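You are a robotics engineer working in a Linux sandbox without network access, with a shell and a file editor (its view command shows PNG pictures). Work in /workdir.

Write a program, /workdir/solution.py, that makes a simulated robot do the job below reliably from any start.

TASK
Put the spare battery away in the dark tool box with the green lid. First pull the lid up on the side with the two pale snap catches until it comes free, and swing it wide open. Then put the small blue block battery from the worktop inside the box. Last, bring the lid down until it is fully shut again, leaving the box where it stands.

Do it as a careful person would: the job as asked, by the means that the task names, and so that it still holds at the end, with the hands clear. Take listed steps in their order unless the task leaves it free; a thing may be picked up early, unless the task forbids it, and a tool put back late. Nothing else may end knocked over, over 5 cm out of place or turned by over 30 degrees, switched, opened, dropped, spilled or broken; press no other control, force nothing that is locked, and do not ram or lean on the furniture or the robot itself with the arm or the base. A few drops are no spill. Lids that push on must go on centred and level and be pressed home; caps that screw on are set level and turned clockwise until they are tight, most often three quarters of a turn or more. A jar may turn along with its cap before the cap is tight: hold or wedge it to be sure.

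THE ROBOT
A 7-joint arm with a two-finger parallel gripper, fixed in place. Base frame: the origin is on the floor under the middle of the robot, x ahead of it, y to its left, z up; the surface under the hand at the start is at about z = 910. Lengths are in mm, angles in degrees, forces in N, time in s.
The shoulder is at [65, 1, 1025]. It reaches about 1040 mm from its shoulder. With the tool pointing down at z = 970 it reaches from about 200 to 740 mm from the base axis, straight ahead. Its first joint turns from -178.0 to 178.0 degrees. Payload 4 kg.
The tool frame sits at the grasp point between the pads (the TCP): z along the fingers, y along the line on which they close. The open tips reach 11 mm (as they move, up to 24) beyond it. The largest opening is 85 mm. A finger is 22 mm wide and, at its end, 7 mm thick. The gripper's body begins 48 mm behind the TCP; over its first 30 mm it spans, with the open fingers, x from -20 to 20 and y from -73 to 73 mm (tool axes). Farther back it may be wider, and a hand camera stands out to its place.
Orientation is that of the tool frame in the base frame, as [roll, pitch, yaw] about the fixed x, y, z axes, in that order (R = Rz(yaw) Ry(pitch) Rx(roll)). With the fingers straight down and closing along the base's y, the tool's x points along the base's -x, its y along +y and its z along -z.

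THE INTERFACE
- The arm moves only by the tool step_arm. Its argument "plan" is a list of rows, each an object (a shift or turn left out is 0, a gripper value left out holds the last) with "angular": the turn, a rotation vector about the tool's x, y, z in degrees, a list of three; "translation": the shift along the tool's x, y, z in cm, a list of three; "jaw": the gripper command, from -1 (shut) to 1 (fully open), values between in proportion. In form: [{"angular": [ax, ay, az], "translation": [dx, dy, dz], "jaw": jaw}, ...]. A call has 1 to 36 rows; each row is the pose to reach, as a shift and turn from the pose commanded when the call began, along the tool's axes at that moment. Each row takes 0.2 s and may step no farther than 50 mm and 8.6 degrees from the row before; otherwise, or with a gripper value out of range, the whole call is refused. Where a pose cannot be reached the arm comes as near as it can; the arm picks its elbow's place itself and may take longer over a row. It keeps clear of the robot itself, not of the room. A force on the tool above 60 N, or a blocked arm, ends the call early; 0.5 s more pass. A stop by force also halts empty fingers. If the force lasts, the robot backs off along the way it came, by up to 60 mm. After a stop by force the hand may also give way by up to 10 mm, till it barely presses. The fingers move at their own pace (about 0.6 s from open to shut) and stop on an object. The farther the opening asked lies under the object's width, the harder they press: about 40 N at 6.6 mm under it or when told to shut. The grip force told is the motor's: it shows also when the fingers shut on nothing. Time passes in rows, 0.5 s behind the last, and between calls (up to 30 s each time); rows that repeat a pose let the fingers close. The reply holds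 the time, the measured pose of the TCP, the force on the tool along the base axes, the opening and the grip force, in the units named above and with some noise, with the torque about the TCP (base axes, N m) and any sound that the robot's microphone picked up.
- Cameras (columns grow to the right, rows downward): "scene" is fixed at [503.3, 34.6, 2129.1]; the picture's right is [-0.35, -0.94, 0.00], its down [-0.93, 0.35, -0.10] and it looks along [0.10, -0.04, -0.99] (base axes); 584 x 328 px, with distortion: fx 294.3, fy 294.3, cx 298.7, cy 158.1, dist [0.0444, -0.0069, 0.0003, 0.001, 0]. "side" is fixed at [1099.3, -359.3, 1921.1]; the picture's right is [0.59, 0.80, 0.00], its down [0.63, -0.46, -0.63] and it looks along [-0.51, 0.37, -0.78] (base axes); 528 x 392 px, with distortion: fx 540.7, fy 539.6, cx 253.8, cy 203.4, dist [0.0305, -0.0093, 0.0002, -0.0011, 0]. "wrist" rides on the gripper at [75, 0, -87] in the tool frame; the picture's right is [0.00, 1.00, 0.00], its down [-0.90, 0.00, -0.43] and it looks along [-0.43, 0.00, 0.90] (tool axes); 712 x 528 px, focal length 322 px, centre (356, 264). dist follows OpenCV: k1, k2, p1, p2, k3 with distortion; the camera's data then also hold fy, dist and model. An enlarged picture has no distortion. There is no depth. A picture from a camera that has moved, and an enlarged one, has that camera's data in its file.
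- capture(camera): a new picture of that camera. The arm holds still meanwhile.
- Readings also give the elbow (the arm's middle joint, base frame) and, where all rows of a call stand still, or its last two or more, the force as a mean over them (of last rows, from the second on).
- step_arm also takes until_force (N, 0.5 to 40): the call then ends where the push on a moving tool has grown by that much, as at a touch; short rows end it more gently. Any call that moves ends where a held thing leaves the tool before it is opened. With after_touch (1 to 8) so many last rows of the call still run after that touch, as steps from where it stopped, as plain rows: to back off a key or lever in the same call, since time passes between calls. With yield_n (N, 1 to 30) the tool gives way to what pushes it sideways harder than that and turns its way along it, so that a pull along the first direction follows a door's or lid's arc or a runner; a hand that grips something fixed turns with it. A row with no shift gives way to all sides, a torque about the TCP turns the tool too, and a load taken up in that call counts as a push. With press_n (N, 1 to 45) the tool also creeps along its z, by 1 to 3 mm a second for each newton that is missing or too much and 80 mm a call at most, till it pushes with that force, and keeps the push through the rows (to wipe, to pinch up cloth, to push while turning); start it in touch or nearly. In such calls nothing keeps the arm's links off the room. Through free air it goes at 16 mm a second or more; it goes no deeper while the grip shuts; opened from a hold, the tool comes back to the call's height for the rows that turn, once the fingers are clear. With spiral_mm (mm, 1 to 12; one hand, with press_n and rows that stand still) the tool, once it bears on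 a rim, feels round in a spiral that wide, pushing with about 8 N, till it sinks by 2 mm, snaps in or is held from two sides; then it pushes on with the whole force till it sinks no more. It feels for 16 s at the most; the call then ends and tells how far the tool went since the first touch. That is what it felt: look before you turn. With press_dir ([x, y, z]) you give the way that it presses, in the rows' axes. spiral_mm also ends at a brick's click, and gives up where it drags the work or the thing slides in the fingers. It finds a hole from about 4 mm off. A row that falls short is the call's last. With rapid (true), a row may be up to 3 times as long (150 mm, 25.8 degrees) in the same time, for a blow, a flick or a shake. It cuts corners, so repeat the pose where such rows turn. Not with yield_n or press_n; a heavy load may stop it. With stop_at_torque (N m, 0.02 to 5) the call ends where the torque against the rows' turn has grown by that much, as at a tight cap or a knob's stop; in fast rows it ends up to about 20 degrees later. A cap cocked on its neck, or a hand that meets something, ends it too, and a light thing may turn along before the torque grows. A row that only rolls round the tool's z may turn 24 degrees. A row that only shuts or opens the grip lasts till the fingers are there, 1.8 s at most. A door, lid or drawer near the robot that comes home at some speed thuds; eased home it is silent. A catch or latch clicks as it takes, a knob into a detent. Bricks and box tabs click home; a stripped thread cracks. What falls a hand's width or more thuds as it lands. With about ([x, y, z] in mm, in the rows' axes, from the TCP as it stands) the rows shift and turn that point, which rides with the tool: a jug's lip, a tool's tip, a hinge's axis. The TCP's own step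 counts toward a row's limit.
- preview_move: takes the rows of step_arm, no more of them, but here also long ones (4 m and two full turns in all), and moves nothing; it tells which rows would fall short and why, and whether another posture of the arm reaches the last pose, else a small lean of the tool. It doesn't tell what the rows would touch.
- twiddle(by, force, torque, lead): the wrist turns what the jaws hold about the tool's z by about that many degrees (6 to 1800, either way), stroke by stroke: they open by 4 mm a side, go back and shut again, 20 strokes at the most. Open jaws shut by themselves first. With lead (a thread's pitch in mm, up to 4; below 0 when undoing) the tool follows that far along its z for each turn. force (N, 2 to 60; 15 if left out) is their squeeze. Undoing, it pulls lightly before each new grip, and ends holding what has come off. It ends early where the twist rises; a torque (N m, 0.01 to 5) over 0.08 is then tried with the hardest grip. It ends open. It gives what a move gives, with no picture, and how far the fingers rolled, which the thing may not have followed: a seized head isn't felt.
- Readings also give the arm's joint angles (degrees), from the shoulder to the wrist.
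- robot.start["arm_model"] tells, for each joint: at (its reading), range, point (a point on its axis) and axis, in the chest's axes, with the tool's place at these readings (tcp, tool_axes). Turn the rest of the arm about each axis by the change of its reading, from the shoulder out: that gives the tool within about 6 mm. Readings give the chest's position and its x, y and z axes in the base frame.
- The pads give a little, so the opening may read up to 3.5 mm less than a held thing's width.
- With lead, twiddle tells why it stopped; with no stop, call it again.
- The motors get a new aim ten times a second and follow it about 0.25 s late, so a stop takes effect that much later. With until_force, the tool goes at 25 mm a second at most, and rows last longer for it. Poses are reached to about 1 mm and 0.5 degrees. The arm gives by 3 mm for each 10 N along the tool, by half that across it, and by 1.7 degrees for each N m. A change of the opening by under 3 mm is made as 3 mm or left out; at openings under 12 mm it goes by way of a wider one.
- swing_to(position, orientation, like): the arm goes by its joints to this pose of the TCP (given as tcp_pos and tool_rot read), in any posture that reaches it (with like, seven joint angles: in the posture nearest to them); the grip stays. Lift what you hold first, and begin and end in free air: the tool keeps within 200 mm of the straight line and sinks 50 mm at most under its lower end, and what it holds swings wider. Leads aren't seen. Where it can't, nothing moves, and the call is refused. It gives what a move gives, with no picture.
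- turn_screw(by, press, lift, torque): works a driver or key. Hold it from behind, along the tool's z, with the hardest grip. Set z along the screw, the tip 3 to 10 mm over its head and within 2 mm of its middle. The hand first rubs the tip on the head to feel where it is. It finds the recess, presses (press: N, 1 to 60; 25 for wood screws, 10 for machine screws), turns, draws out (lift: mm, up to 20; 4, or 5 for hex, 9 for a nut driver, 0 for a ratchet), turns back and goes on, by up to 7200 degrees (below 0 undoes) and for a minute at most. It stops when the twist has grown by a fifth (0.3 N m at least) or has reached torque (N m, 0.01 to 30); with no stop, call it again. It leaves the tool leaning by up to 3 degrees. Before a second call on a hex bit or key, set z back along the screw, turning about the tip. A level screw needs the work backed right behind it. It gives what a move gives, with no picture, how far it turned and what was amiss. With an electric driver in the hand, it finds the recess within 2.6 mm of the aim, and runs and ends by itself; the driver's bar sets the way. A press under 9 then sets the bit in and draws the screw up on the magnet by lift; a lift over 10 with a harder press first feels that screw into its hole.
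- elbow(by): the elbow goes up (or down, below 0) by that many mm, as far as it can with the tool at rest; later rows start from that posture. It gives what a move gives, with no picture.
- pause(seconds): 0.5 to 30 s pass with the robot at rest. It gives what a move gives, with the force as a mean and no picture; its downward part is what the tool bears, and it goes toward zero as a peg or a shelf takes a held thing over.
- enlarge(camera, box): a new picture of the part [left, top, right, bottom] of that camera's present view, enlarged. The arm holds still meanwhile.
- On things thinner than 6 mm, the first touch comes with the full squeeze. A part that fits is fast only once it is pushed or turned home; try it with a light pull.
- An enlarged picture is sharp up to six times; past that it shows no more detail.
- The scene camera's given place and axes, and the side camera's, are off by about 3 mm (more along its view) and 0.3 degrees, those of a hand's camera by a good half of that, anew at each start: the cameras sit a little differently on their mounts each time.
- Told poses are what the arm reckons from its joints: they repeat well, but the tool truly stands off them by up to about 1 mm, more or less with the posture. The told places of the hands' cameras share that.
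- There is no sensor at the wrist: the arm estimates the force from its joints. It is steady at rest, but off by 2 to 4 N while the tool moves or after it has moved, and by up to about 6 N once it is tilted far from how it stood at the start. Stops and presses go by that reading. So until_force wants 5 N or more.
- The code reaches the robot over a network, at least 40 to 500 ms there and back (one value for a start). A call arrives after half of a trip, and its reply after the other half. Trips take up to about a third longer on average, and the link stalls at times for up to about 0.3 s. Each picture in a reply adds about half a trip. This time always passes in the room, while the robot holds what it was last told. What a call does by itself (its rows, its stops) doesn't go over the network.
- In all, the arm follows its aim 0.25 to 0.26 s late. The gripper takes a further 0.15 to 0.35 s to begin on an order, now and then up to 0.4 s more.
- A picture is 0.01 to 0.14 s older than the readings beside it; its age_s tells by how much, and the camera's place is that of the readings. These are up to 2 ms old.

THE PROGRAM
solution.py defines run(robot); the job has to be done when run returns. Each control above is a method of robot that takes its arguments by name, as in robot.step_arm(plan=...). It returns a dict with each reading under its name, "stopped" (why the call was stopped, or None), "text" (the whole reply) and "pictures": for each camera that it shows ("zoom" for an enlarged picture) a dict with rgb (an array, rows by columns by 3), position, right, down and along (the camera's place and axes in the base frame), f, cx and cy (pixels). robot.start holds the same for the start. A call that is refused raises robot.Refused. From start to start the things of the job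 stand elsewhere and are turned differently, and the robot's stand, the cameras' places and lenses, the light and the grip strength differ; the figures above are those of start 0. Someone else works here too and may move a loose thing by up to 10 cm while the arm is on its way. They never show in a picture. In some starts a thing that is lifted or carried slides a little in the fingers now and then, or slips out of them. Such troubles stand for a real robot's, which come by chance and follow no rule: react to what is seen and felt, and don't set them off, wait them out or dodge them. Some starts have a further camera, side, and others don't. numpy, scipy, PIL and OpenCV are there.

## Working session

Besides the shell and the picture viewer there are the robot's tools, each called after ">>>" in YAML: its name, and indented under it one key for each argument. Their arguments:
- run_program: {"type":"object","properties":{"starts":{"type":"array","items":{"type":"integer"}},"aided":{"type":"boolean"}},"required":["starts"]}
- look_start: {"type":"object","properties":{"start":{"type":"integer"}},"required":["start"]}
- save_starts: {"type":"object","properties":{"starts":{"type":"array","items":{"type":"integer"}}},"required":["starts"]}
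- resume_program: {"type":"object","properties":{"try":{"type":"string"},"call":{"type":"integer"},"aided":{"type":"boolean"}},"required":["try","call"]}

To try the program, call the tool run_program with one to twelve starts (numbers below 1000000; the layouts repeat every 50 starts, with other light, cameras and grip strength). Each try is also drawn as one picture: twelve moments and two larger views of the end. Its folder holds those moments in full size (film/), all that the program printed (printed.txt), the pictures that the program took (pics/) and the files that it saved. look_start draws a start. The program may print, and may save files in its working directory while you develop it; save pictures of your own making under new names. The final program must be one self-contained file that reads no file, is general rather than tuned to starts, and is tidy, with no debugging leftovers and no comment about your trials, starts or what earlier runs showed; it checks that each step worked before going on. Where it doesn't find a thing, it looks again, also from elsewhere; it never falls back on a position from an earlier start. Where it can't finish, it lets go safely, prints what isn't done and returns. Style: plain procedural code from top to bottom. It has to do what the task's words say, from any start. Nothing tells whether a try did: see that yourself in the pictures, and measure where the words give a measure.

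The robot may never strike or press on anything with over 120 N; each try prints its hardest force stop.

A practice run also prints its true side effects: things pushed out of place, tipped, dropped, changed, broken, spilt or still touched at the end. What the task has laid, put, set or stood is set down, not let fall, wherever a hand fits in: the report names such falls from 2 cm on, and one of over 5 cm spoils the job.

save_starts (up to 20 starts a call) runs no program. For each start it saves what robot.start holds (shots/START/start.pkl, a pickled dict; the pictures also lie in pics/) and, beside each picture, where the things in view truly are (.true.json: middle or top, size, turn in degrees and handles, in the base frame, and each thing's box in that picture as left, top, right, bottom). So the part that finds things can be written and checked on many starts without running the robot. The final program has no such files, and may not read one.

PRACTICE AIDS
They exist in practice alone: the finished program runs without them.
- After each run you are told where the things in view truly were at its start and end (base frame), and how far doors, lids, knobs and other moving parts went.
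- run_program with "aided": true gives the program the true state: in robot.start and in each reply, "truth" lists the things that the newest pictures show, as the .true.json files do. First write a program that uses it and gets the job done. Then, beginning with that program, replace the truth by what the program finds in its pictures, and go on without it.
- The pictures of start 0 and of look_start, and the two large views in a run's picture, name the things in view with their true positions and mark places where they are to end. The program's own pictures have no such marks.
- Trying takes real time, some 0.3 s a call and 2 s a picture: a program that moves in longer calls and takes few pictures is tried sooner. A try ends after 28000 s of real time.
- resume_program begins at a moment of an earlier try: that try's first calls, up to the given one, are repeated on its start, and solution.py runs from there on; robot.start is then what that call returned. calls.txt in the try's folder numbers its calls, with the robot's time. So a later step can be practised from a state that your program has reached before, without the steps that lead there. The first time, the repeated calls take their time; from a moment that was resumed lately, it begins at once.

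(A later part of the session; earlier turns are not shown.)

```bash
cd /workdir && cat src/e_grips.py src/f_battery.py src/g_job.py
```

```text
# ---------------------------------------------------------------- ways to hold the lid

def lip_grip(side, slant, dip, flip, shift):
    """A pinch across the lip, the tool slanted along the box; a dipped tool takes the lip's near end."""
    dipped = turn(Y, side * dip)
    axes = dipped @ tool_axes(heading(side * slant - 90), flip * Z)
    over = -1 if dip < 0 else 1
    width = (LIP_THICK + LIP_BITE * np.sin(np.radians(abs(dip)))) / np.cos(np.radians(dip))
    edge = np.array([side * shift, FACE, LIP_Z - over * LIP_THICK / 2])
    corner = tip_reach(width) * axes[:, 2] - 11 * np.sign(axes[1, 0]) * axes[:, 0]
    out = 17 * Y if slant < 80 else 7 * Y - 14 * axes[:, 2]
    return {"pose": (edge + dipped @ (LIP_BITE * side, 0, over * width / 2) - corner, axes), "out": out,
            "on lip": True, "width": width, "open": width + 15 / np.cos(np.radians(dip)),
            "cost": (10 + abs(dip) / 10 + abs(slant - 72) / 4 if dip
                     else abs(slant - 40) / 10 + abs(shift + 6) / 10)}


def handle_grip(lean, tilt, flip):
    """The carrying handle between the pads, the tool leaning along it and tilted round it."""
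    tilted = turn(X, tilt)
    axes = tilted @ turn(Y, -lean) @ tool_axes(-Z, flip * Y)
    lowest = 11 * abs(axes[2, 0]) + (HANDLE_WIDTH / 2 + 16) * abs(axes[2, 1])
    tips = HANDLE + (LID_TOP + 3 + lowest - HANDLE[2]) / tilted[2, 2] * tilted[:, 2]
    return {"pose": (tips - tip_reach(HANDLE_WIDTH) * axes[:, 2], axes), "out": 35 * tilted[:, 2], "on lip": False,
            "width": HANDLE_WIDTH, "open": HANDLE_WIDTH + 18, "cost": 40 + abs(abs(lean) - 30) / 10 + abs(tilt) / 3}


def lid_grips():
    """All ways to hold the lid: the tool's pose and way out in the lid frame, the widths, and a cost."""
    both = (1, -1)
    grips = [lip_grip(side, slant, 0, flip, shift) for side, slant, flip, shift in
             itertools.product(both, (15, 25, 33, 40, 45, 50, 55, 60, 64), both, (-6, -26, 14))]
    grips += [lip_grip(side, slant, dip, flip, -LIP_HALF) for side, slant, dip, flip in
              itertools.product(both, (68, 72, 76, 80, 83), (-45, -30, -15, 20, 28, 35, 42, 50), both)]
    grips += [handle_grip(lean, tilt, flip) for lean, tilt, flip in
              itertools.product((0, 20, -20, 40, -40, 55, -55), (0, 12, -12, 24, -24), both)]
    return grips


def grip_pose(box, grip, angle, out=0.0):
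    """The tool's pose in this grip, or that share of its way out of it."""
    place, axes = grip["pose"]
    return placed(lid_frame(box, angle), (place + out * grip["out"], axes))


def widest_angle(job):
    """How far the lid opens before it meets its stop or the kitchen roll."""
    rings = np.array([[*job["roll"], 0] + radius * heading(around) + z * Z for around in range(0, 360, 10)
                      for radius, z in ((ROLL_RADIUS, ROLL_TOP), (ROLL_RADIUS, ROLL_TOP - 25), (12, POLE_TOP))])
    return next((angle for angle in np.arange(BALANCE, WIDE) if box_gap(job["box"], angle, rings).min() < 0), WIDE)


def plan_swing(job, start, end):
    """The best grip that takes the lid from one angle to another, with the posture to begin in."""
    box, best = job["box"], None
    arc = list(np.linspace(start, end, int(abs(end - start) / 8) + 2))
    angles = [start] + arc + [end]
    for grip in sorted(job["grips"], key=lambda grip: grip["cost"]):
        if best and best[0] > 20 - grip["cost"]:
            break
        poses = [grip_pose(box, grip, angle, i in (0, len(angles) - 1)) for i, angle in enumerate(angles)]
        shape = hand_points(grip["open"])
        gap = min(hand_gap(job, angle, pose, shape)[0] for pose, angle in zip(poses, angles))
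        if gap < 1:
            continue
        joints, spare = posture_for(job, poses, angles)
        score = min(spare, 12) + min(gap, 8) - grip["cost"]
        if joints is not None and (not best or score > best[0]):
            best = score, grip, joints
    return best


# ---------------------------------------------------------------- ways to hold the battery

def battery_grasp(section, bearing, pitch):
    """A pinch across the battery, whose section between the pads has this width and height."""
    return {"width": section[0], "height": section[1], "open": section[0] + 18, "bearing": bearing, "pitch": pitch}


def battery_pose(foot, height, width, bearing, pitch, back=0.0):
    """The tool's pose round a battery that stands on this point, the fingers pitched toward the bearing."""
    axes = turn(Z, bearing) @ turn(Y, -pitch) @ tool_axes(-Z, -Y)
    past_middle = (height / 2 - 3 - 11 * abs(np.sin(np.radians(pitch)))) / np.cos(np.radians(pitch))
    return foot + height / 2 * Z + (past_middle - tip_reach(width) - back) * axes[:, 2], axes


def plan_entry(job, foot, grasp, bearing, back):
    """How much room the hand has on a straight way in, with the poses on that way."""
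    poses = [battery_pose(foot, grasp["height"], grasp["width"], bearing, grasp["pitch"], part)
             for part in np.linspace(back, 0, 7)]
    places, axes = np.array([pose[0] for pose in poses]), np.array([pose[1] for pose in poses])
    fingers = places[:, None] + finger_points(grasp["open"]) @ poses[0][1].T
    angle = job["box"][3]
    return min(hand_gap(job, angle, (places, axes), hand_points(grasp["open"])).min(),
               box_gap(job["box"], angle, fingers).min()), poses


def rough_ways(job, grasp, spots):
    """For each bearing the two spots where hand and forearm have most room, the best first."""
    ways = []
    for bearing in job["box"][2] + np.arange(0, 360, 15):
        places, axes = battery_pose(spots[:, :3], grasp["height"], grasp["width"], bearing, grasp["pitch"])
        wrists = places - WRIST_LENGTH * axes[:, 2]
        stretch = np.linalg.norm(wrists - 130 * axes[:, 2] - job["arm"]["points"][1], axis=1)
        stretch = np.maximum(stretch, np.linalg.norm(wrists - job["arm"]["points"][1], axis=1))
        room = np.minimum(hand_gap(job, job["box"][3], (places, axes), hand_points(grasp["open"])),
                          forearm_gap(job, wrists))
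        turning = Rotation.from_matrix(job["pose"][1].T @ axes).magnitude()
        scores = (room.clip(max=20) - spots[:, 3] - (stretch - 620).clip(0) / 20 - 2 * turning
                  + worktop_margin(job, places - 130 * axes[:, 2]).clip(max=30) / 4)
        usable = np.flatnonzero((room > 6) & (stretch < 725))
        ways += [(scores[i], spots[i, :3], bearing) for i in usable[np.argsort(-scores[usable])][:2]]
    return sorted(ways, key=lambda way: -way[0])


def plan_setting_down(job, grasp, spots):
    """The best of the spots for this grasp to lay the battery on: the poses in, and the first posture."""
    plans = []
    for score, foot, bearing in rough_ways(job, grasp, spots):
        rise = RIM + 25 - foot[2] if in_box(job["box"], foot) else 50
        gap, poses = plan_entry(job, foot, grasp, bearing, rise / np.cos(np.radians(grasp["pitch"])))
        joints, spare = posture_for(job, poses, [job["box"][3]] * len(poses)) if gap > 6 else (None, 0)
        if joints is not None:
            score += min(spare, 12) + min(gap - 12, 0) - np.abs(joints - job["joints"]) @ JOINT_LEVERS / 250
            plans.append((score, foot, poses, joints))
        if len(plans) == 10:
            break
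    return max(plans, key=lambda plan: plan[0], default=None)


def box_spots(job):
    """Places in the open box, each with its cost: on its floor, or as near to that as the arm gets."""
    origin, axes = box_frame(job["box"])
    grid = np.mgrid[-120:121:15, -30:46:15, 0:1].reshape(3, -1).T
    for height in (0, 15, 30, 42):
        spots = np.column_stack([origin + grid @ axes.T + (BOX_FLOOR + height) * Z, np.abs(grid) @ (0.025, 0.05, 0)])
        if any(plan_setting_down(job, battery_grasp(BATTERY[1:], 0, pitch), spots) for pitch in PITCHES):
            return spots
    return None


def crowding(picture, battery, pose, opening):
    """The share of the open fingers' footprint that falls on other things than the bare worktop."""
    fingers = pose[0] + finger_points(opening + 6) @ pose[1].T
    low = fingers[fingers[:, 2] < CLUTTER]
    points = np.vstack([low, low * (1, 1, 0) + WORKTOP * Z])
    apart = beyond_hull(project(picture, points), project(picture, battery_corners(battery))) > 6
    return np.mean(dark(picture, points) & apart) if len(low) else 0.0


def plan_picking(job, battery, picture, spots):
    """The best grasp of the battery that can also lay it on one of the spots: its first posture, and the way on."""
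    ways, best = [], None
    for quarter, pitch in itertools.product(range(4), PITCHES):
        grasp = battery_grasp(battery["size"][[1 - quarter % 2, 2]], battery["yaw"] + 90 * quarter, pitch)
        gap, poses = plan_entry(job, battery["foot"], grasp, grasp["bearing"], 80)
        if gap > 4:
            cost = 60 * crowding(picture, battery, poses[-1], grasp["open"]) + grasp["width"] / 3 + abs(pitch - 10) / 8
            ways.append((min(gap, 15) + min(worktop_margin(job, poses[0][0]), 30) / 4 - cost, grasp, poses))
    for score, grasp, poses in sorted(ways, key=lambda way: -way[0]):
        if best and best[0] > score + 42:
            break
        joints, spare = posture_for(job, poses, [job["box"][3]] * len(poses))
        if joints is None:
            continue
        onward = plan_setting_down(dict(job, joints=joints, pose=poses[0]), grasp, spots)
        if onward and (not best or score + min(spare, 12) + onward[0] > best[0]):
            best = score + min(spare, 12) + onward[0], grasp, joints, onward
    return best


# ---------------------------------------------------------------- finding things

def survey(job):
    """Finds the kitchen roll and the box from high up, from several places if need be."""
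    for swivel in (0, -20, 25, -35, 0):
        travel(job, SURVEY + swivel * np.eye(7)[0])
        pictures = [snapshot(job), snapshot(job, "scene")]
        roll, box = see_roll(pictures), see_shut_box(pictures)
        if roll is not None and box is not None:
            job["roll"], job["box"], job["fits"] = roll, box, [box]
            return True
    return False


def look_at_box(job, lean):
    """Measures the box and its lid from above, leaning so far toward its +y side; gives the picture.

    The fits that agree since the box was last touched are averaged.
    """
    box = job["box"]
    corners = on_lid(box, np.array(list(itertools.product((-200, 200), (-FACE, FACE), (RIM, LID_TOP)))))
    picture = look(job, corners, 450, Z + lean * box_frame(box)[1][:, 1])
    seen = see_box(picture, box)
    if seen is None:
        return None
    job["fits"] = [fit for fit in job["fits"] if box_change(fit, seen) < 12] + [seen]
    job["box"] = np.mean(job["fits"], axis=0)
    return picture


def find_catches(job):
    """Turns the box frame so that its y points to the side with the two pale catches."""
    nearer = np.sign(box_frame(job["box"])[1][:, 1] @ (0.6 * Y - X))
    votes = 0
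    for side in (1, -1, 1, 1, -1, 1):
        picture = look_at_box(job, side * nearer)
        votes += 0 if picture is None else catch_votes(picture, job["box"])
        if abs(votes) >= 2:
            break
    job["box"][2] += 180 * (votes < 0)
    return votes != 0


def check_box(job):
    """Finds out where box and lid now stand: roughly from overhead before the arm moves, then closely."""
    for lean in (0.6, 0, 1, -0.5):
        rough = moved_box(snapshot(job, "scene"), job["box"])
        job["box"] = job["box"] if rough is None else rough
        if look_at_box(job, lean) is not None:
            return True
    return False


def find_battery(job):
    """Looks for the battery where it was last, then all round the box. Gives its pose and the picture."""
    origin, axes = box_frame(job["box"])
    front = job["roll"][0] - 250
    around = [[front, 150], [front, -150], [front + 200, 150],
              *(origin[:2] + across * axes[:2, 1] for across in (200, -200, 0)),
              [front, 450], [front + 250, 450], [front + 100, job["roll"][1] + 80]]
    likely = spot_battery(job, snapshot(job, "scene"))[0], job["battery"]
    aims = [(place, 240) for place in likely if place is not None]
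    for aim, distance in aims + [(np.append(place, WORKTOP), 480) for place in around]:
        for _ in range(3):
            picture = look(job, aim, distance, Z)
            (aim, outline), distance = spot_battery(job, picture), 240
            if aim is None:
                break
            job["battery"] = aim
            near = np.linalg.norm(aim - picture["position"]) < (620 if in_box(job["box"], aim) else 400)
            battery = near and unhidden(picture, outline).all() and see_battery(job, picture)
            if battery:
                return battery, picture
    return None, None


def free_spots(job, battery):
    """Bare places on the worktop that the open lid does not overhang, each with its cost."""
    origin, _ = box_frame(job["box"])
    picture = look(job, battery["foot"] + 80 * unit((battery["foot"] - origin) * (1, 1, 0) - 150 * X), 480, Z)
    feet = battery["foot"] * (1, 1, 0) + WORKTOP * Z + np.mgrid[-300:301:30, -300:301:30, 0:1].reshape(3, -1).T
    ground = feet[:, None] + np.mgrid[-56:57:4, -56:57:4, 0:1].reshape(3, -1).T
    column = feet[:, None] + np.arange(40, 340, 30)[:, None] * Z
    room = np.minimum(box_gap(job["box"], WIDE, column), room_gap(job, column + 100 * Z)).min(1)
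    bare = unhidden(picture, project(picture, ground)).all(1) & ~dark(picture, ground).any(1)
    costs = np.linalg.norm(feet - battery["foot"], axis=1) / 40 + (130 - room).clip(0) / 4
    costs += (120 - worktop_margin(job, feet)).clip(0) / 10
    usable = bare & (room > 60) & (worktop_margin(job, feet) > 50)
    return np.column_stack([feet, costs])[usable]


# ---------------------------------------------------------------- the lid

def follow_lid(job, grip, start, end):
    """Takes the gripping hand round the hinge, slowly at both ends."""
    way = np.sign(end - start) * min(5, abs(end - start) / 3)
    for first, last, pace in ((start, start + way, 4), (start + way, end - way, 15), (end - way, end, 3)):
        angles = np.linspace(first, last, int(abs(last - first) / 3) + 2)[1:]
        if not move(job, [grip_pose(job["box"], grip, angle) for angle in angles], pace):
            return False
    return True


def hand_angle(job, grip):
    """The lid's angle that goes with the way the hand now stands in this grip."""
    swung = box_frame(job["box"])[1].T @ job["pose"][1] @ grip["pose"][1].T
    return np.degrees(np.arctan2(swung[2, 1], swung[1, 1]))


def press_home(job, grip):
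    """Presses the gripped lid on to the box; tells whether it went all the way down."""
    level = grip_pose(job["box"], grip, 0)
    move(job, [grip_pose(job["box"], grip, 5 * SHUT)], 2, until_force=14)
    lowest = job["reply"]["tcp_pos"][2]
    move(job, [level], 3)
    return lowest < level[0][2] + 0.5


def swing_lid(job, grip, joints, end):
    """Grips the lid, takes it to the angle and lets it go; tells whether it got there in the hand."""
    box, start = job["box"], job["box"][3]
    set_opening(job, grip["open"])
    if not travel(job, joints) or moved_box(snapshot(job, "scene"), box) is not None:
        return False
    if grip["on lip"]:
        # The lip is shallow: aim a little past it, so that the fingers come right up to the lid's wall.
        box[:2] -= 3 * lid_frame(box, start)[1][:2, 1]
    aim = grip_pose(box, grip, start)
    move(job, [aim], 3, until_force=14)
    held = np.linalg.norm(job["pose"][0] - aim[0]) < 5 and -4 < set_opening(job, 0) - grip["width"] < 7
    job["click"], job["fits"] = False, []
    swung = held and follow_lid(job, grip, start, end)
    if held and not swung and job["width"] > grip["width"] - 4:
        follow_lid(job, grip, hand_angle(job, grip), start)
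    seated = swung and (end != SHUT or job["click"] or press_home(job, grip))
    angle = hand_angle(job, grip)
    set_opening(job, grip["open"])
    move(job, [grip_pose(box, grip, angle, 1)], 4)
    box[3] = max(angle, 0)
    if not swung:
        print("The lid did not follow the hand all the way.")
        grip["cost"] += 4
    elif not grip["on lip"]:
        print("The lip could not be used, so the lid was moved by its carrying handle.")
    return swung and (seated or job["click"])


def plan_lid(job, end):
    """One grip for the whole way if there is a good one, else one as far as the angle at which the lid stands."""
    start, middle = job["box"][3], job["balance"]
    whole = plan_swing(job, start, end)
    if not (whole and whole[0] >= 5) and min(start, end) + 10 < middle < max(start, end) - 10:
        first, second = plan_swing(job, start, middle), plan_swing(job, middle, end)
        if first and second and (not whole or min(first[0], second[0]) > whole[0] + 3):
            return first[1], first[2], middle
    return whole and (whole[1], whole[2], end)


def lid_is_open(job):
    return job["box"][3] > widest_angle(job) - 7


def work_lid(job, shut):
    """Opens the lid wide or shuts it, and goes on until a look confirms it."""
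    for _ in range(8):
        plan = plan_lid(job, SHUT if shut else widest_angle(job) - 2)
        reached = plan[2] if plan and swing_lid(job, *plan) else None
        if not check_box(job):
            break
        if (reached == SHUT and job["box"][3] == 0) if shut else lid_is_open(job):
            return True
        if reached is None:
            look_at_box(job, 0)
        elif reached == job["balance"]:
            job["balance"] -= np.clip((job["box"][3] - reached) / 10, -2, 2)
    return False


# ---------------------------------------------------------------- the battery

def lift_inward(job, above):
    """Lifts the load just over the trivets and takes it in from the worktop's edge, or else to the pose above."""
    (place, axes), shape, best = job["pose"], moving_shape(job), (-np.inf, [above])
    slanting = max(90 - worktop_margin(job, place), 0)
    for bearing, stretch in itertools.product(range(-120, 121, 30), (0, 35, 70, 105)):
        way = place + 44 * Z + np.linspace(0, stretch, 8)[:, None] * heading(bearing)
        knee = way[0] + min(stretch, slanting) * heading(bearing)
        score = min(worktop_margin(job, way[-1]), 130) - stretch / 5
        if score <= best[0]:
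            continue
        joints, reached = inverse(job["arm"], (way, axes), np.tile(job["joints"], (8, 1)), 8)
        rising = np.linspace(place, knee, 6)[1:, None] + shape @ axes.T
        if (reached.all() and posture_gap(job, joints, shape)[0].min() > 12
                and box_gap(job["box"], job["box"][3], rising).min() > 6):
            best = score, [(knee, axes), (way[-1], axes)]
    move(job, best[1], 8)


def pick_up(job, battery, grasp, joints):
    """Takes the battery and lifts it, after a last look to see that it still lies as it did."""
    set_opening(job, grasp["open"])
    if not travel(job, joints):
        return False
    picture = snapshot(job)
    place, seen = spot_battery(job, picture)[0], see_battery(job, picture) or battery
    if (place is None or np.linalg.norm((place - battery["foot"])[:2]) > 20
            or seen["size"][2] != battery["size"][2] or seen["foot"][2] != battery["foot"][2]
            or abs((seen["yaw"] - battery["yaw"] + 90) % 180 - 90) > 12):
        return False
    battery = seen
    above, near, aim = (battery_pose(battery["foot"], grasp["height"], grasp["width"], grasp["bearing"],
                                     grasp["pitch"], back) for back in (80, 35, 0))
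    if move(job, [above, near], 15):
        move(job, [aim], 3, until_force=10)
    if np.linalg.norm(job["pose"][0] - aim[0]) < 8 and -4.5 < set_opening(job, 0) - grasp["width"] < 5:
        job["load"] = (battery_corners(battery) - aim[0]) @ aim[1]
        lift_inward(job, above)
    else:
        set_opening(job, grasp["open"])
    if job["load"] is None and job["pose"][0][2] < near[0][2]:
        move(job, [near], 8)
    return job["load"] is not None


def lower_and_release(job, grasp, pose):
    """Lowers the battery till it is felt to rest at about this pose and lets it go; tells whether it did."""
    above, (place, axes) = job["pose"], pose
    move(job, [(place - 22 * axes[:, 2], axes)], 12)
    for _ in range(3):
        if job["load"] is not None and (place - job["pose"][0]) @ axes[:, 2] > 10:
            move(job, [(place + 6 * axes[:, 2], axes)], 2, until_force=8)
    laid, job["load"] = job["load"] is not None, None
    set_opening(job, grasp["open"])
    move(job, [above], 10)
    return laid


def carry_battery(job, battery, plan, spots):
    """Takes the battery to the best of the spots, or else puts it back; tells whether it was set down."""
    _, grasp, joints, foreseen = plan
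    pick_up(job, battery, grasp, joints)
    for places in (spots, spots, np.array([[*battery["foot"], 0]])):
        onward = job["load"] is not None and (plan_setting_down(job, grasp, places) or foreseen)
        if onward and travel(job, onward[3]):
            job["battery"] = onward[1]
            return lower_and_release(job, grasp, onward[2][-1])
    return False


def stow_battery(job):
    """Opens the lid and lays the battery in the box. Gives what is not done, if anything."""
    laid, shifts = False, 0
    for attempts_left in range(14, -1, -1):
        battery, picture = find_battery(job)
        if battery is None:
            # If it was let go at rest in the box and shows nowhere else, the box hides it.
            return None if laid and in_box(job["box"], job["battery"]) else "the battery was not found"
        inside = in_box(job["box"], battery["foot"])
        if (inside and laid) or not attempts_left:
            break
        opened = job if lid_is_open(job) else dict(job, box=np.append(job["box"][:3], widest_angle(job)))
        spots = box_spots(opened)
        if spots is None:
            return "the arm cannot reach into the open box"
        plan = plan_picking(opened, battery, picture, spots) or plan_picking(opened, battery, picture, spots)
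        if not plan and (inside or shifts == 5):
            break
        if not plan:
            # With the lid open the battery cannot be taken from where it lies, so it first goes to a free place.
            if job["box"][3] > 0 and not work_lid(job, shut=True):
                return "the lid could not be taken out of the way of the battery"
            spots, shifts = free_spots(job, battery), shifts + 1
            plan = plan_picking(job, battery, picture, spots)
        elif not lid_is_open(job):
            if not work_lid(job, shut=False):
                return "the lid could not be opened"
            continue
        laid = plan and carry_battery(job, battery, plan, spots)
        if job["load"] is not None:
            return "the battery could not be brought to the box"
        if laid and job["battery"][2] > BOX_FLOOR and in_box(job["box"], job["battery"]):
            print("The arm does not reach the box's floor, so the battery was let go a little above it.")
    return None if inside else "the battery is not in the box"


def let_go(job):
    """Puts down what the hand still holds, straight below, and draws the hand back."""
    above = job["pose"]
    if job["load"] is not None:
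        move(job, [(above[0] * (1, 1, 0) + WORKTOP * Z, above[1])], 4, until_force=8)
        job["load"] = None
    set_opening(job, min(job["width"] + 18, 85))
    move(job, [above], 10)
    travel(job, SURVEY)


def do_job(job):
    """Does the steps in their order. Gives what is not done, if anything."""
    place, axes = job["pose"]
    move(job, [(place + 60 * Z, turn(Y, -8) @ axes), (place + 170 * Z, turn(Y, -35) @ axes)], 30)
    if not survey(job):
        return "the tool box was not found"
    if not find_catches(job):
        return "the side with the catches was not found"
    undone = stow_battery(job)
    if undone:
        return undone
    return None if work_lid(job, shut=True) else "the battery is in the box, but the lid is not shut"


def run(robot):
    job = {"robot": robot, "arm": read_arm(robot.start), "dice": np.random.default_rng(0), "grips": lid_grips(),
           "roll": None, "box": None, "fits": [], "battery": None, "load": None, "click": False, "balance": BALANCE}
    note(job, robot.start)
    try:
        undone = do_job(job)
    except robot.Refused as refusal:
        undone = f"the robot refused a move ({refusal})"
    let_go(job)
    print(f"Not done: {undone}." if undone else "Done: the battery is in the tool box and the lid is shut.")
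```

```bash
cd /workdir && cat src/d_seeing.py; cat dev/final.sh dev/mkt.sh dev/tr.sh dev/q6.py dev/off.py dev/cov.py
```

```text
# ---------------------------------------------------------------- seeing

def project(picture, points):
    """Pixel places of points in a picture; what lies behind the camera lands far outside it."""
    local = (points - np.array(picture["position"])) @ np.array([picture[k] for k in ("right", "down", "along")]).T
    x, y = np.moveaxis(local[..., :2] / local[..., 2:].clip(1), -1, 0)
    k1, k2 = picture.get("dist", (0, 0))[:2]
    square = (x * x + y * y).clip(max=2)
    bend = 1 + k1 * square + k2 * square ** 2
    return np.stack([picture["cx"] + picture["f"] * x * bend,
                     picture["cy"] + picture.get("fy", picture["f"]) * y * bend], axis=-1) - 0.5


def at_height(picture, pixels, height):
    """Where the rays through these pixels meet a level plane."""
    x = (pixels[..., 0] + 0.5 - picture["cx"]) / picture["f"]
    y = (pixels[..., 1] + 0.5 - picture["cy"]) / picture.get("fy", picture["f"])
    bend = 1 + picture.get("dist", (0,))[0] * (x * x + y * y) * 0.9
    rays = np.stack([x / bend, y / bend, np.ones_like(x)], -1) @ [picture[k] for k in ("right", "down", "along")]
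    return picture["position"] + rays * (height - picture["position"][2]) / rays[..., 2:].clip(max=-0.01)


def colours(picture):
    """The picture, smoothed, and scaled so that the pale worktop is 1 in each colour."""
    rgb = cv2.GaussianBlur(np.asarray(picture["rgb"], np.float32), (0, 0), 0.7)
    some = rgb[::4, ::4].reshape(-1, 3)
    pale = some[(some[:, 1] < 1.12 * some[:, 0]) & (some[:, 0] < 1.35 * some[:, 1]) & (some.max(1) < 252)]
    if len(pale) < 100:
        return rgb / 180
    return rgb / np.median(pale[pale.sum(1) >= np.quantile(pale.sum(1), 0.75)], axis=0).clip(60)


def unhidden(picture, pixels):
    """Which pixels lie in the part of the hand's picture that the fingers never cover."""
    height, width = np.shape(picture["rgb"])[:2]
    return ((pixels > 2) & (pixels < (width - 3, 0.55 * height))).all(-1)


def patches(mask, least):
    """The outlines of the mask's connected parts of at least that many pixels."""
    found = cv2.findContours(mask.astype(np.uint8), cv2.RETR_EXTERNAL, cv2.CHAIN_APPROX_NONE)[0]
    return [outline[:, 0] for outline in found if cv2.contourArea(outline) >= least]


def hull_sides(corners):
    """The outward normals of the corners' convex hull, and how far out each side lies."""
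    hull = np.array(corners, float)[cv2.convexHull(np.array(corners, np.float32), returnPoints=False)[:, 0]]
    normals = unit((np.roll(hull, -1, axis=0) - hull)[:, ::-1] * (1, -1))
    return normals, (hull * normals).sum(1)


def beyond_hull(pixels, corners):
    """How far each pixel lies outside the convex hull of the corners; inside counts below zero."""
    normals, offsets = hull_sides(corners)
    return (pixels @ normals.T - offsets).max(1)


def sample(image, pixels):
    places = np.reshape(pixels, (len(pixels), -1, 2)).astype(np.float32)
    values = cv2.remap(np.ascontiguousarray(image), places, None, cv2.INTER_LINEAR, borderMode=cv2.BORDER_REPLICATE)
    return values.reshape(np.shape(pixels)[:-1] + np.shape(image)[2:])


def sharp_edge(picture, outline):
    """The convex stretches of a patch's outline, each pixel moved to where the colour changes fastest."""
    outline = outline.astype(float)
    normals, offsets = hull_sides(outline)
    depth = outline @ normals.T - offsets
    framed = (outline > 3).all(1) & (outline < np.array(np.shape(picture["rgb"])[1::-1]) - 4).all(1)
    keep = framed & (depth.max(1) > -3)
    if not keep.any():
        return np.zeros((0, 2))
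    steps = np.arange(-3.5, 4.6, 0.5)
    lines = outline[keep, None] + steps[:, None] * normals[depth.argmax(1)][keep, None]
    change = np.linalg.norm(np.gradient(sample(colours(picture), lines), axis=1), axis=2)
    weights = (change - 0.6 * change.max(1, keepdims=True)).clip(0) + 1e-9
    return (lines * weights[..., None]).sum(1) / weights.sum(1, keepdims=True)


def lid_outline(picture, share):
    """Pixels on the rim of the largest green patch. Green under this share of the strongest is left out."""
    red, green, blue = cv2.split(colours(picture))
    excess = green - np.maximum(red, blue)
    mask = excess > 0.022 + 0.07 * green
    if mask.any():
        mask &= excess > share * np.quantile(excess[mask], 0.9)
    mask = cv2.morphologyEx(mask.astype(np.uint8), cv2.MORPH_OPEN, np.ones((3, 3)))
    outlines = patches(mask, 500)
    if not outlines:
        return np.zeros((0, 2))
    outline = max(outlines, key=lambda o: excess[cv2.fillPoly(np.zeros_like(mask), [o], 1) & mask > 0].sum())
    return sharp_edge(picture, outline)[::3]


def lid_shape():
    """Points on the lid in its own frame: a block with rounded corners and shoulders."""
    cos, sin = np.cos(np.linspace(0, np.pi / 2, 5)), np.sin(np.linspace(0, np.pi / 2, 5))
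    levels = [(0, 0)] + list(zip(11 - 9 * cos, 38 + 16 * sin))
    quarter = np.array([[186.3 - inset + 13.5 * c, 90.3 - inset + 13.5 * s, RIM + z]
                        for inset, z in levels for c, s in zip(cos, sin)])
    return np.vstack([quarter * (x, y, 1) for x in (1, -1) for y in (1, -1)])


def on_lid(box, points):
    origin, axes = lid_frame(box, box[3])
    return origin + points @ axes.T


def lid_views(pictures, share):
    views = [(picture, lid_outline(picture, share)) for picture in pictures]
    return [view for view in views if len(view[1]) >= 20]


def fit_box(views, guess, known=None):
    """The box that best explains the lid's outlines, and how well it does so, from 0 to 1.

    A guess with the lid shut keeps it shut. The box leaves a known place only for a clearly better fit.
    """
    shape = lid_shape()

    def misses(box):
        lid = on_lid(box, shape)
        return np.concatenate([beyond_hull(outline, project(picture, lid)) for picture, outline in views])

    def residuals(free):
        box = np.append(free, guess[len(free):])
        return misses(box) if known is None else np.append(misses(box), [(box - known)[:3] * (0.5, 0.5, 2)] * 15)

    free = np.array(guess[:4 if guess[3] else 3], float)
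    for scale in (8, 1):
        free = least_squares(residuals, free, loss="cauchy", f_scale=scale, x_scale=[3, 3, 1, 1][:len(free)],
                             ftol=1e-4, max_nfev=30).x
    box = np.append(free, guess[len(free):])
    explained = np.exp(-(misses(box) / 2.5) ** 2)
    rim = sum(cv2.arcLength(cv2.convexHull(project(picture, on_lid(box, shape)).astype(np.float32)), True)
              for picture, _ in views)
    return box, explained.sum() / max(len(explained), rim / 5)


def see_shut_box(pictures):
    """The shut box, found with no idea of where it is; its catches may be on either long side."""
    fits = []
    for views in (lid_views(pictures, 0), lid_views(pictures, MIRRORED)):
        for picture, outline in views:
            middle, _, yaw = cv2.minAreaRect(at_height(picture, outline, LID_TOP - 15)[:, :2].astype(np.float32))
            fits += [fit_box(views, [*middle, yaw + quarter, 0]) for quarter in (0, 90)]
    box, support = max(fits, key=lambda fit: fit[1], default=(None, 0))
    return box if support > 0.45 else None


def see_box(picture, known):
    """The box near where it was, with its lid at any angle."""
    fits = [fit_box(views, [*known[:3], angle], known if angle else None)
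            for views in (lid_views([picture], 0), lid_views([picture], MIRRORED)) if views
            for angle in (0, 35, BALANCE, WIDE)]
    box, support = max((fit for fit in fits if fit[0][3] == 0 or AJAR < fit[0][3] < WIDE + 8), default=(None, 0),
                       key=lambda fit: fit[1] - min(np.linalg.norm((fit[0] - known)[:3]), 40) / 200)
    return np.append(box[:3], min(box[3], WIDE)) if support > 0.6 else None


def moved_box(picture, box):
    """The box anew if green shows well outside where the lid should be; what the arm hides does not count."""
    pixel = np.linalg.norm(on_lid(box, RIM * Z) - picture["position"]) / picture["f"]
    outline = lid_outline(picture, MIRRORED)
    if np.sum(pixel * beyond_hull(outline, project(picture, on_lid(box, lid_shape()))) > 20) <= 6:
        return None
    seen = see_box(picture, box)
    return seen if seen is not None and box_change(seen, box) > 15 else None


def catch_votes(picture, box):
    """Votes for the catches being on the box's +y side: two for seeing them, one for a bare other side."""
    origin, axes = box_frame(box)
    eye = (picture["position"] - origin) @ axes
    facing, grey, contrasts = np.sign(eye[1]), colours(picture).mean(2), []
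    for end in (1, -1):
        wall = np.array([[[end * x, facing * (FACE + 4), RIM + z] for x in along for z in (-10, -6, -2, 2, 6)]
                         for along in ((110, 120, 130), (55, 65, 75))])
        pixels = project(picture, on_lid(box, wall))
        if facing * unit(eye - wall[0, 7])[1] > 0.17 and unhidden(picture, pixels).all():
            catch, beside = np.median(sample(grey, pixels), axis=1)
            contrasts.append(catch / beside)
    if contrasts and max(contrasts) > 1.9:
        return 2 * facing
    return -facing if len(contrasts) == 2 and max(contrasts) < 1.4 else 0


def roll_likeness(picture, places):
    """How much the picture looks like the white roll on its black pole and foot at each place."""
    grey = colours(picture).mean(2)
    around = np.array([heading(angle) for angle in range(0, 360, 20)])

    def greys(points):
        return sample(grey, project(picture, places[:, None] + points))

    top = np.quantile(greys(np.vstack([r * around + ROLL_TOP * Z for r in (36, 53)])), 0.3, axis=1)
    beside = np.median(greys(67 * around + ROLL_TOP * Z), axis=1)
    pole = greys(np.linspace(ROLL_TOP, POLE_TOP - 10, 8)[:, None] * Z).mean(1)
    foot = np.sort(greys(73 * around + (WORKTOP + 12) * Z), axis=1)[:, :7].mean(1)
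    return np.minimum(top - pole, top - foot) + (top - beside).clip(-0.15, 0.15)


def see_roll(pictures):
    middle = np.array([700.0, 0.0, 0.0])
    for reach, step in (((300, 700), 8), ((10, 10), 2)):
        grid = np.mgrid[-reach[0]:reach[0] + 1:step, -reach[1]:reach[1] + 1:step, 0:1].reshape(3, -1).T
        likeness = np.mean([roll_likeness(picture, middle + grid).clip(0) for picture in pictures], axis=0)
        middle = middle + grid[np.argmax(likeness)]
    return middle[:2] if likeness.max() > 0.3 else None


def spot_battery(job, picture):
    """Place and outline of the largest teal patch that lies on the worktop and is no larger than the battery."""
    red, green, blue = cv2.split(colours(picture))
    bluish = ((blue - red > 0.05 + 0.13 * blue) & (blue > green)).astype(np.uint8)
    teal = (blue - red > 0.05 + 0.33 * blue) & (green - red > 0.02 + 0.15 * blue)
    spots = []
    for outline in patches(cv2.morphologyEx(bluish, cv2.MORPH_CLOSE, np.ones((5, 5))), 15):
        if teal[cv2.fillPoly(np.zeros_like(bluish), [outline], 1) > 0].mean() < 0.15:
            continue
        places = at_height(picture, outline, WORKTOP + 10)
        area = cv2.contourArea(cv2.convexHull(places[:, :2].astype(np.float32)))
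        if 200 < area < 4000 and worktop_margin(job, places.mean(0)) > -15:
            spots.append((area, places.mean(0), outline))
    return max(spots, key=lambda spot: spot[0])[1:] if spots else (None, None)


def battery_corners(battery):
    corners = np.array(list(itertools.product((-0.5, 0.5), (-0.5, 0.5), (0, 1)))) * battery["size"]
    return battery["foot"] + corners @ turn(Z, battery["yaw"]).T


def see_battery(job, picture):
    """The battery as it lies on any of its faces, or None where the picture does not show all of it."""
    place, outline = spot_battery(job, picture)
    if place is None or len(outline) < 40:
        return None
    edge = outline[beyond_hull(outline, outline) > -1.5]
    pixel = np.linalg.norm(place - picture["position"]) / picture["f"]

    def battery(free, size, floor):
        return {"foot": np.append(free[:2], floor), "yaw": free[2], "size": size}

    def misses(free, size, floor):
        corners = project(picture, battery_corners(battery(free, size, floor)))
        return pixel * np.append(beyond_hull(edge, corners) + 0.5, [(beyond_hull(corners, edge) - 1.5).clip(0)] * 8)

    floors = [BOX_FLOOR if in_box(job["box"], place) else WORKTOP]
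    ring = place + 36 * np.array([heading(angle) for angle in range(0, 360, 15)])
    if floors == [WORKTOP] and dark(picture, ring).mean() > 0.4:
        floors.append(TRIVET_TOP)
    best = 2.2, None
    for order, floor in itertools.product(([0, 1, 2], [0, 2, 1], [1, 2, 0]), floors):
        size = BATTERY[order]
        middle, _, yaw = cv2.minAreaRect(at_height(picture, edge, floor + size[2] / 2)[:, :2].astype(np.float32))
        for quarter in (0, 90):
            fit = least_squares(misses, [*middle, yaw + quarter], args=(size, floor), loss="soft_l1", max_nfev=20)
            miss = np.abs(fit.fun).mean() + 0.15 * (order[2] != 2)
            best = min(best, (miss, battery(fit.x, size, floor)), key=lambda pair: pair[0])
    return best[1]


def dark(picture, points):
    """Which of the points fall on something dark, as trivets and the hob are."""
    return sample(colours(picture).mean(2), project(picture, points)) < 0.35

#!/bin/bash
cd /workdir
python3 - <<'PY'
import glob
open('solution.py','w').write('\n\n\n'.join(open(f).read().strip('\n') for f in sorted(glob.glob('src/*.py')))+'\n')
PY
#!/bin/bash
cd /workdir
cat src/*.py dev/trace.py > solution.py
#!/bin/bash
# brief view of traces
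for d in "$@"; do echo "== $d"; grep -E 'swing_lid|plan_lid|pick_up|lower_and|stopped|reach|heard|left the|see_b.*-> None|travel False|free_spots|moved_box.*-> \[' $d/trace.txt | sed -E 's/; the commanded pose.*//; s/ \[[0-9.]+s\]//; s/, 971.0//; s/\.0\b//g; s/ +/ /g; s/\(<pic> [^)]*\)//; s/^( ?pick_up -> \w+|lower_and_release -> \w+).* bat /\1 /; s/(swing_lid.*) bat .*/\1/; s/plan_lid \( [-0-9.]+\) -> \((\([^)]*\)) \[.*\]/plan \1/; s/stopped in row ([0-9]+): the force on the tool changed.*/touch r\1/; s/the held thing left the tool.*/SLIP/' | cut -c1-${W:-130}; done
exec(open('/workdir/dev/off.py').read())
LAY=pickle.load(open('/workdir/dev/lay40.pkl','rb'))
for i in map(int,sys.argv[1:]):
    b,r,_,_=LAY[i]; job=mkjob(i,b,r); res=[]
    for side,slant,dip,flip in itertools.product((1,-1),(78,80,82,83,84,85),(20,24,28,32,35,38,42,50),(1,)):
        g=lip_grip(side,slant,dip,flip,-LIP_HALF)
        for end in (103,69,6):
            ang=[0]+list(np.linspace(0,end,int(end/8)+2))+[end]; poses=[grip_pose(b,g,a,k in (0,len(ang)-1)) for k,a in enumerate(ang)]
            sh=hand_points(g['open']); gaps=[hand_gap(job,a,p,sh)[0] for p,a in zip(poses,ang)]
            if min(gaps)>-12:
                q,sp=posture_for(job,poses,ang)
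                if q is not None: res.append((float(round(min(gaps),1)),np.round(gaps).astype(int).tolist(),int(np.argmin(gaps)),round(sp),end,g['name'])); break
    print(i,b,r); [print('  ',x) for x in sorted(res,reverse=True)[:8]]
import glob,pickle,json,time,sys,os
for f in sorted(glob.glob(os.environ.get('SRC','/workdir/src')+'/*.py')): exec(compile(open(f).read(),f,'exec'))
exec(open('/workdir/dev/aid.py').read())
_lg,_hg=lip_grip,handle_grip
def lip_grip(side,slant,dip,flip,shift): return dict(_lg(side,slant,dip,flip,shift),name=(side*slant,dip,flip,shift))
def handle_grip(lean,tilt,flip): return dict(_hg(lean,tilt,flip),name=('handle',lean,tilt,flip))
def loadpic(p):
    d=json.load(open(p+'.json')); d['rgb']=cv2.imread(p+'.png')[...,::-1]
    return {k:np.array(v) if isinstance(v,list) else v for k,v in d.items()}
def things(i):
    T={}
    for f in glob.glob(f'/workdir/shots/{i}/pics/*.true.json'):
        for t in json.load(open(f))['things']: T[t['name']]=t
    return T
def mkjob(i,box,roll):
    s=pickle.load(open(f'/workdir/shots/{i}/start.pkl','rb')); arm=read_arm(s); p,R,_,_=forward(arm,SURVEY[None])
    return dict(arm=arm,joints=SURVEY.copy(),pose=(p[0],R[0]),dice=np.random.default_rng(0),box=np.array(box,float),roll=np.array(roll,float),load=None,width=44,balance=BALANCE,grips=lid_grips(),fits=[])
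exec(open('/workdir/dev/off.py').read())
from scipy.spatial import ConvexHull
def layouts(seed,n,lo,hi):
    rs=np.random.default_rng(seed); out=[]
    edge=block_edges((-200,200),(-110,110),(0,0),10)
    while len(out)<n:
        roll=np.array([rs.choice([680,730,780]),rs.choice([-410,-460,-510])],float)
        rel=np.array([rs.uniform(-240,105),rs.uniform(220,435)]); yaw=rs.uniform(lo,hi)
        P=rel+edge@turn(Z,yaw).T[:,:2]
        if np.linalg.norm(P,axis=1).min()<95 or P[:,0].max()>312 or P[:,0].min()<-410 or P[:,1].min()<-110: continue
        if ((P[:,1]>560)&(P[:,0]>-170)).any() or not float(os.environ.get("XMIN",485))<rel[0]+roll[0]<870: continue
        out.append((np.array([*(rel+roll),yaw,0]),roll))
    return out
def nm(p): return p and (p[0]['name'],round(p[2]))
def sight(job,q,pt):
    p,R,_,_=forward(job['arm'],q[None]); eye=p[0]+R[0]@CAMERA; l=(pt-eye)@R[0]@CAMERA_AXES.T
    return round(np.linalg.norm(eye-pt)),round(box_gap(job['box'],job['box'][3],np.linspace(eye,pt,100)).min()),bool(abs(l[0])<l[2] and -.78*l[2]<l[1]<.08*l[2])
if __name__=='__main__':
  seed,n,lo,hi=map(int,sys.argv[1:5])
  for box,roll in sorted(layouts(seed,n,lo,hi),key=lambda l:l[0][2]):
    t=time.time(); job=mkjob(34,box,roll); W=widest_angle(job); o=[]
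    for end in (W-2,SHUT):
        for k in range(2):
            p=plan_lid(job,end); o.append(nm(p))
            if p and find_route(job,p[1]) is None: o.append('NOROUTE')
            if not p or p[2]==end: break
            job['box'][3]=p[2]
        job['box'][3]=W
    sp=box_spots(job); o.append('h %s'%(None if sp is None else sp[0,2]-BOX_FLOOR))
    if sp is not None:
        ps=[(pt,plan_setting_down(job,battery_grasp(BATTERY[1:],0,pt),sp)) for pt in PITCHES[:5]]; ps=[(pt,p) for pt,p in ps if p]
        o.append([pt for pt,_ in ps])
        if ps:
            pl=max(ps,key=lambda x:x[1][0])[1]; pt=pl[1]*(1,1,0)+(WORKTOP+10)*Z; j2=dict(job,joints=pl[3])
            if find_route(j2,SURVEY) is None: o.append('NOROUTE')
            L=[]
            for lean,far in ((0,1),(0,1.4),(0,1.8)):
                q=plan_look(j2,pt[None],240*far,Z+lean*(Z-X)); L.append(sight(job,q[0],pt) if len(q) else None)
                if L[-1] and L[-1][1]>5 and L[-1][2]: break
            o.append(L)
    print(box[:3].round(),roll,W,*o,round(time.time()-t),flush=True)
```

```bash
cd /workdir && python3 dev/q6.py 18 22 34 2>&1 | cut -c1-200; python3 - <<'E'
import pickle,numpy as np
np.set_printoptions(precision=0,suppress=True)
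L=pickle.load(open('/workdir/dev/lay40.pkl','rb'))
for i in range(40): print(i,L[i][0],L[i][1])
E
cat dev/trace.py
```

```text
18 [ 824.  -171.  -167.8   -0. ] [ 730. -460.]
   (-0.1, [2, 0, 0, 0, 0, 0, 0, 0, 0, 0, 0, 0, 0, 0, 0, 8], 12, 14, 103, (-82, 42, 1, -35.0))
   (-0.9, [4, -1, -1, -1, -1, -1, -1, -1, -1, -1, -1, -1, -1, -1, -1, 7], 4, 16, 103, (-83, 42, 1, -35.0))
   (-1.7, [6, -2, -2, -2, -2, -2, -2, -2, -2, -2, -2, -2, -2, -2, -2, 6], 13, 3, 103, (-84, 50, 1, -35.0))
   (-1.8, [6, -2, -2, -2, -2, -2, -2, -2, -2, -2, -2, -2, -2, -2, -2, 6], 9, 15, 103, (-84, 42, 1, -35.0))
   (-1.9, [6, -2, -2, -2, -2, -2, -2, -2, -2, -2, -2, -2, -2, -2, -2, 6], 12, 16, 103, (-84, 38, 1, -35.0))
   (-1.9, [3, -2, -2, -2, -2, -2, -2, -2, -2, -2, -2, -2, -2, -2, -2, 7], 3, 14, 103, (-83, 38, 1, -35.0))
   (-1.9, [1, -2, -2, -2, -2, -2, -2, -2, -2, -2, -2, -2, -2, -2, -2, 8], 3, 13, 103, (-82, 38, 1, -35.0))
   (-2.4, [1, -2, -2, -2, -2, -2, -2, -2, -2, -2, -2, -2, -2, -2, -2, 6], 9, 13, 103, (-82, 35, 1, -35.0))
22 [ 725.  -208.  -163.4   -0. ] [ 730. -460.]
   (-1.9, [0, -2, -2, -2, -2, -2, -2, -2, -2, -2, -2, -2, -2, -2, -2, 6], 6, 20, 103, (-84, 38, 1, -35.0))
   (-1.9, [-2, -2, -2, -2, -2, -2, -2, -2, -2, -2, -2, -2, -2, -2, -2, 7], 0, 20, 103, (-83, 38, 1, -35.0))
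   (-2.4, [1, -2, -2, -2, -2, -2, -2, -2, -2, -2, -2, -2, -2, -2, -2, 5], 12, 20, 103, (-82, 32, 1, -35.0))
   (-2.4, [-2, -2, -2, -2, -2, -2, -2, -2, -2, -2, -2, -2, -2, -2, -2, 6], 13, 20, 103, (-82, 35, 1, -35.0))
   (-2.7, [3, -3, -3, -3, -3, -3, -3, -3, -3, -3, -3, -3, -3, -3, -3, 4], 13, 20, 103, (-85, 38, 1, -35.0))
   (-2.7, [-1, -3, -3, -3, -3, -3, -3, -3, -3, -3, -3, -3, -3, -3, -3, 4], 14, 19, 103, (-85, 42, 1, -35.0))
   (-2.9, [2, -3, -3, -3, -3, -3, -3, -3, -3, -3, -3, -3, -3, -3, -3, 2], 7, 20, 103, (-85, 35, 1, -35.0))
   (-2.9, [1, -3, -3, -3, -3, -3, -3, -3, -3, -3, -3, -3, -3, -3, -3, 1], 6, 17, 103, (-85, 32, 1, -35.0))
34 [ 723.  -121.   -90.5   -0. ] [ 780. -460.]
0 [ 784.  -90. -193.   -0.] [ 680. -460.]
1 [ 780.  -86. -164.   -0.] [ 780. -460.]
2 [ 680. -106. -175.   -0.] [ 680. -410.]
3 [585. -70. -45.  -0.] [ 780. -410.]
4 [ 500. -240.   80.   -0.] [ 730. -460.]
5 [ 751. -143. -207.   -0.] [ 730. -460.]
6 [ 796. -158.  -28.   -0.] [ 730. -510.]
7 [ 824. -146.   14.   -0.] [ 730. -460.]
8 [ 659. -225. -192.   -0.] [ 780. -460.]
9 [ 668. -155.   26.   -0.] [ 680. -460.]
10 [ 491. -167. -265.   -0.] [ 730. -460.]
11 [ 752. -150.  -16.   -0.] [ 730. -410.]
12 [ 529.  -40. -175.   -0.] [ 730. -410.]
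13 [ 707. -200.    4.   -0.] [ 730. -510.]
14 [ 548. -117. -172.   -0.] [ 680. -460.]
15 [ 862. -151. -181.   -0.] [ 780. -460.]
16 [757. -95. -24.  -0.] [ 680. -410.]
17 [ 741. -114.   30.   -0.] [ 730. -410.]
18 [ 824. -171. -168.   -0.] [ 730. -460.]
19 [ 642.   23. -181.   -0.] [ 680. -410.]
20 [ 682. -122. -149.   -0.] [ 730. -460.]
21 [788. -61. -15.  -0.] [ 730. -460.]
22 [ 725. -208. -163.   -0.] [ 730. -460.]
23 [811. -94.   5.  -0.] [ 780. -410.]
24 [ 604. -221. -195.   -0.] [ 730. -510.]
25 [ 766. -160. -185.   -0.] [ 780. -460.]
26 [ 667. -150.  -15.   -0.] [ 680. -410.]
27 [ 772. -107.   -1.   -0.] [ 780. -510.]
28 [ 557. -175. -170.   -0.] [ 680. -460.]
29 [ 599. -173. -157.   -0.] [ 730. -460.]
30 [ 785.  -30. -183.   -0.] [ 730. -460.]
31 [ 676. -151.   21.   -0.] [ 730. -410.]
32 [ 574.  -78. -258.   -0.] [ 730. -410.]
33 [ 690. -272.  -10.   -0.] [ 680. -510.]
34 [ 723. -121.  -91.   -0.] [ 780. -460.]
35 [ 774. -241.   21.   -0.] [ 780. -510.]
36 [ 608. -144. -222.   -0.] [ 780. -460.]
37 [ 829. -125.   14.   -0.] [ 730. -460.]
38 [ 595. -210. -174.   -0.] [ 730. -460.]
39 [ 789. -192.   -6.   -0.] [ 730. -460.]


# ---- development tracing
import pickle,time as _t
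np.set_printoptions(precision=1,suppress=True,linewidth=200)
_J={}; _LOG=[]; _OUT=open('trace.txt','w')
def _p(*a): print(*a,file=_OUT,flush=True)
def _short(v):
        if 'rgb' in v: return '<pic>'
        if 'robot' in v: return ''
        if 'name' in v: return str(v['name'])
        return '{'+' '.join(f'{k}={_short(x)}' for k,x in v.items())+'}'
    if isinstance(v,np.ndarray): return str(v) if v.size<=7 else '<arr>'
    if isinstance(v,(list,tuple)): return '('+' '.join(_short(x) for x in v)+')' if len(v)<=4 else f'<{len(v)}>'
    if isinstance(v,(float,np.floating)): return f'{v:.1f}'
    return str(v)
def _truth(job):
    if 'truth' not in job['robot'].start: return ''
    th={t['name']:t for t in job['robot'].capture(camera='scene')['truth']}
    return 'TRUE lid %s box %s %s bat %s'%(th.get('tool box lid',{}).get('now'),th.get('tool box',{}).get('centre'),th.get('tool box',{}).get('yaw'),[th.get('new battery',{}).get(k) for k in('centre','yaw','tilt')])
_depth=[0]
def _wrap(name,tr=False,args=True):
    f=globals()[name]
    def g(*a,**k):
        t=_t.process_time(); _depth[0]+=1
        try: r=f(*a,**k)
        finally: _depth[0]-=1
        job=a[0] if isinstance(a[0],dict) and 'robot' in a[0] else None
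        _p(' '*_depth[0]+name,_short(a) if args else '','->',_short(r),f'[{_t.process_time()-t:.1f}s]',('box %s'%job['box']+' '+_truth(job)) if tr else '')
        return r
    globals()[name]=g
for _n in 'box_spots see_box see_shut_box see_roll catch_votes moved_box see_battery plan_picking plan_lid plan_swing free_spots hand_angle'.split(): _wrap(_n)
for _n in 'swing_lid check_box find_battery pick_up lower_and_release work_lid find_catches'.split(): _wrap(_n,True,False)
_travel=travel
def travel(job,goal):
    n=_J.get('n',0); r=_travel(job,goal); _p(' '*_depth[0]+'travel',r,_J['n']-n,'calls',job['pose'][0],goal.round()); return r
_note=note
def note(job,reply,aim=None):
    _note(job,reply,aim); _J['n']=_J.get('n',0)+1; tx=reply.get('text','')
    extra=' | '.join(l for l in tx.split('\n') if l.split(':')[0] not in ('time_s','tcp_pos','tool_rot','wrist_force','ft_torque','width','gripper_force','joint angles','elbow','chest position','chest axes','mean force',"joints allow a turn about the tool's z of") and l.strip())
    if _J['n']>1 and (reply.get('stopped') or extra or reply['gripper_force']>3): _p(' '*_depth[0]+'   . t',reply['time_s'],reply['tcp_pos'],'w',reply['width'],'F',reply['wrist_force'],reply.get('stopped') or '',extra[:200])
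_snapshot=snapshot
def snapshot(job,camera='wrist'):
    pic=_snapshot(job,camera); _LOG.append(dict(pic=dict(pic),camera=camera,box=None if job['box'] is None else job['box'].copy(),roll=job['roll'],pose=job['pose'])); _p(' '*_depth[0]+'picture',len(_LOG)-1,camera); return pic
_run=run
def run(robot):
    try: _run(robot)
    finally: pickle.dump(_LOG,open('out.pkl','wb'))
_lg,_hg=lip_grip,handle_grip
def lip_grip(side,slant,dip,flip,shift): return dict(_lg(side,slant,dip,flip,shift),name=(side*slant,dip,flip,shift))
def handle_grip(lean,tilt,flip): return dict(_hg(lean,tilt,flip),name=('handle',lean,tilt,flip))
```

>>> look_start:
  start: 18

```text
time_s: 0.0
tcp_pos: [492.3, -81.3, 1129.3]
tool_rot: [-180.0, 0.0, 179.9]
wrist_force: [0.0, 0.0, 0.0]
ft_torque: [0.0, 0.0, 0.0]
width: 85.3
gripper_force: 0.1
joint angles: [1.6, 17.5, 18.5, 70.8, -5.5, 92.6, -164.3]
elbow: [188.1, -1.9, 1426.0]
chest position: [-0.3, -0.1, 1024.7]
chest axes: [[1.0, 0.0, 0.0], [0.0, 1.0, 0.0], [0.0, 0.0, 1.0]]
pictures: runs/031_start18/pics/000_scene.png, runs/031_start18/pics/000_wrist.png, runs/031_start18/pics/000_side.png
```

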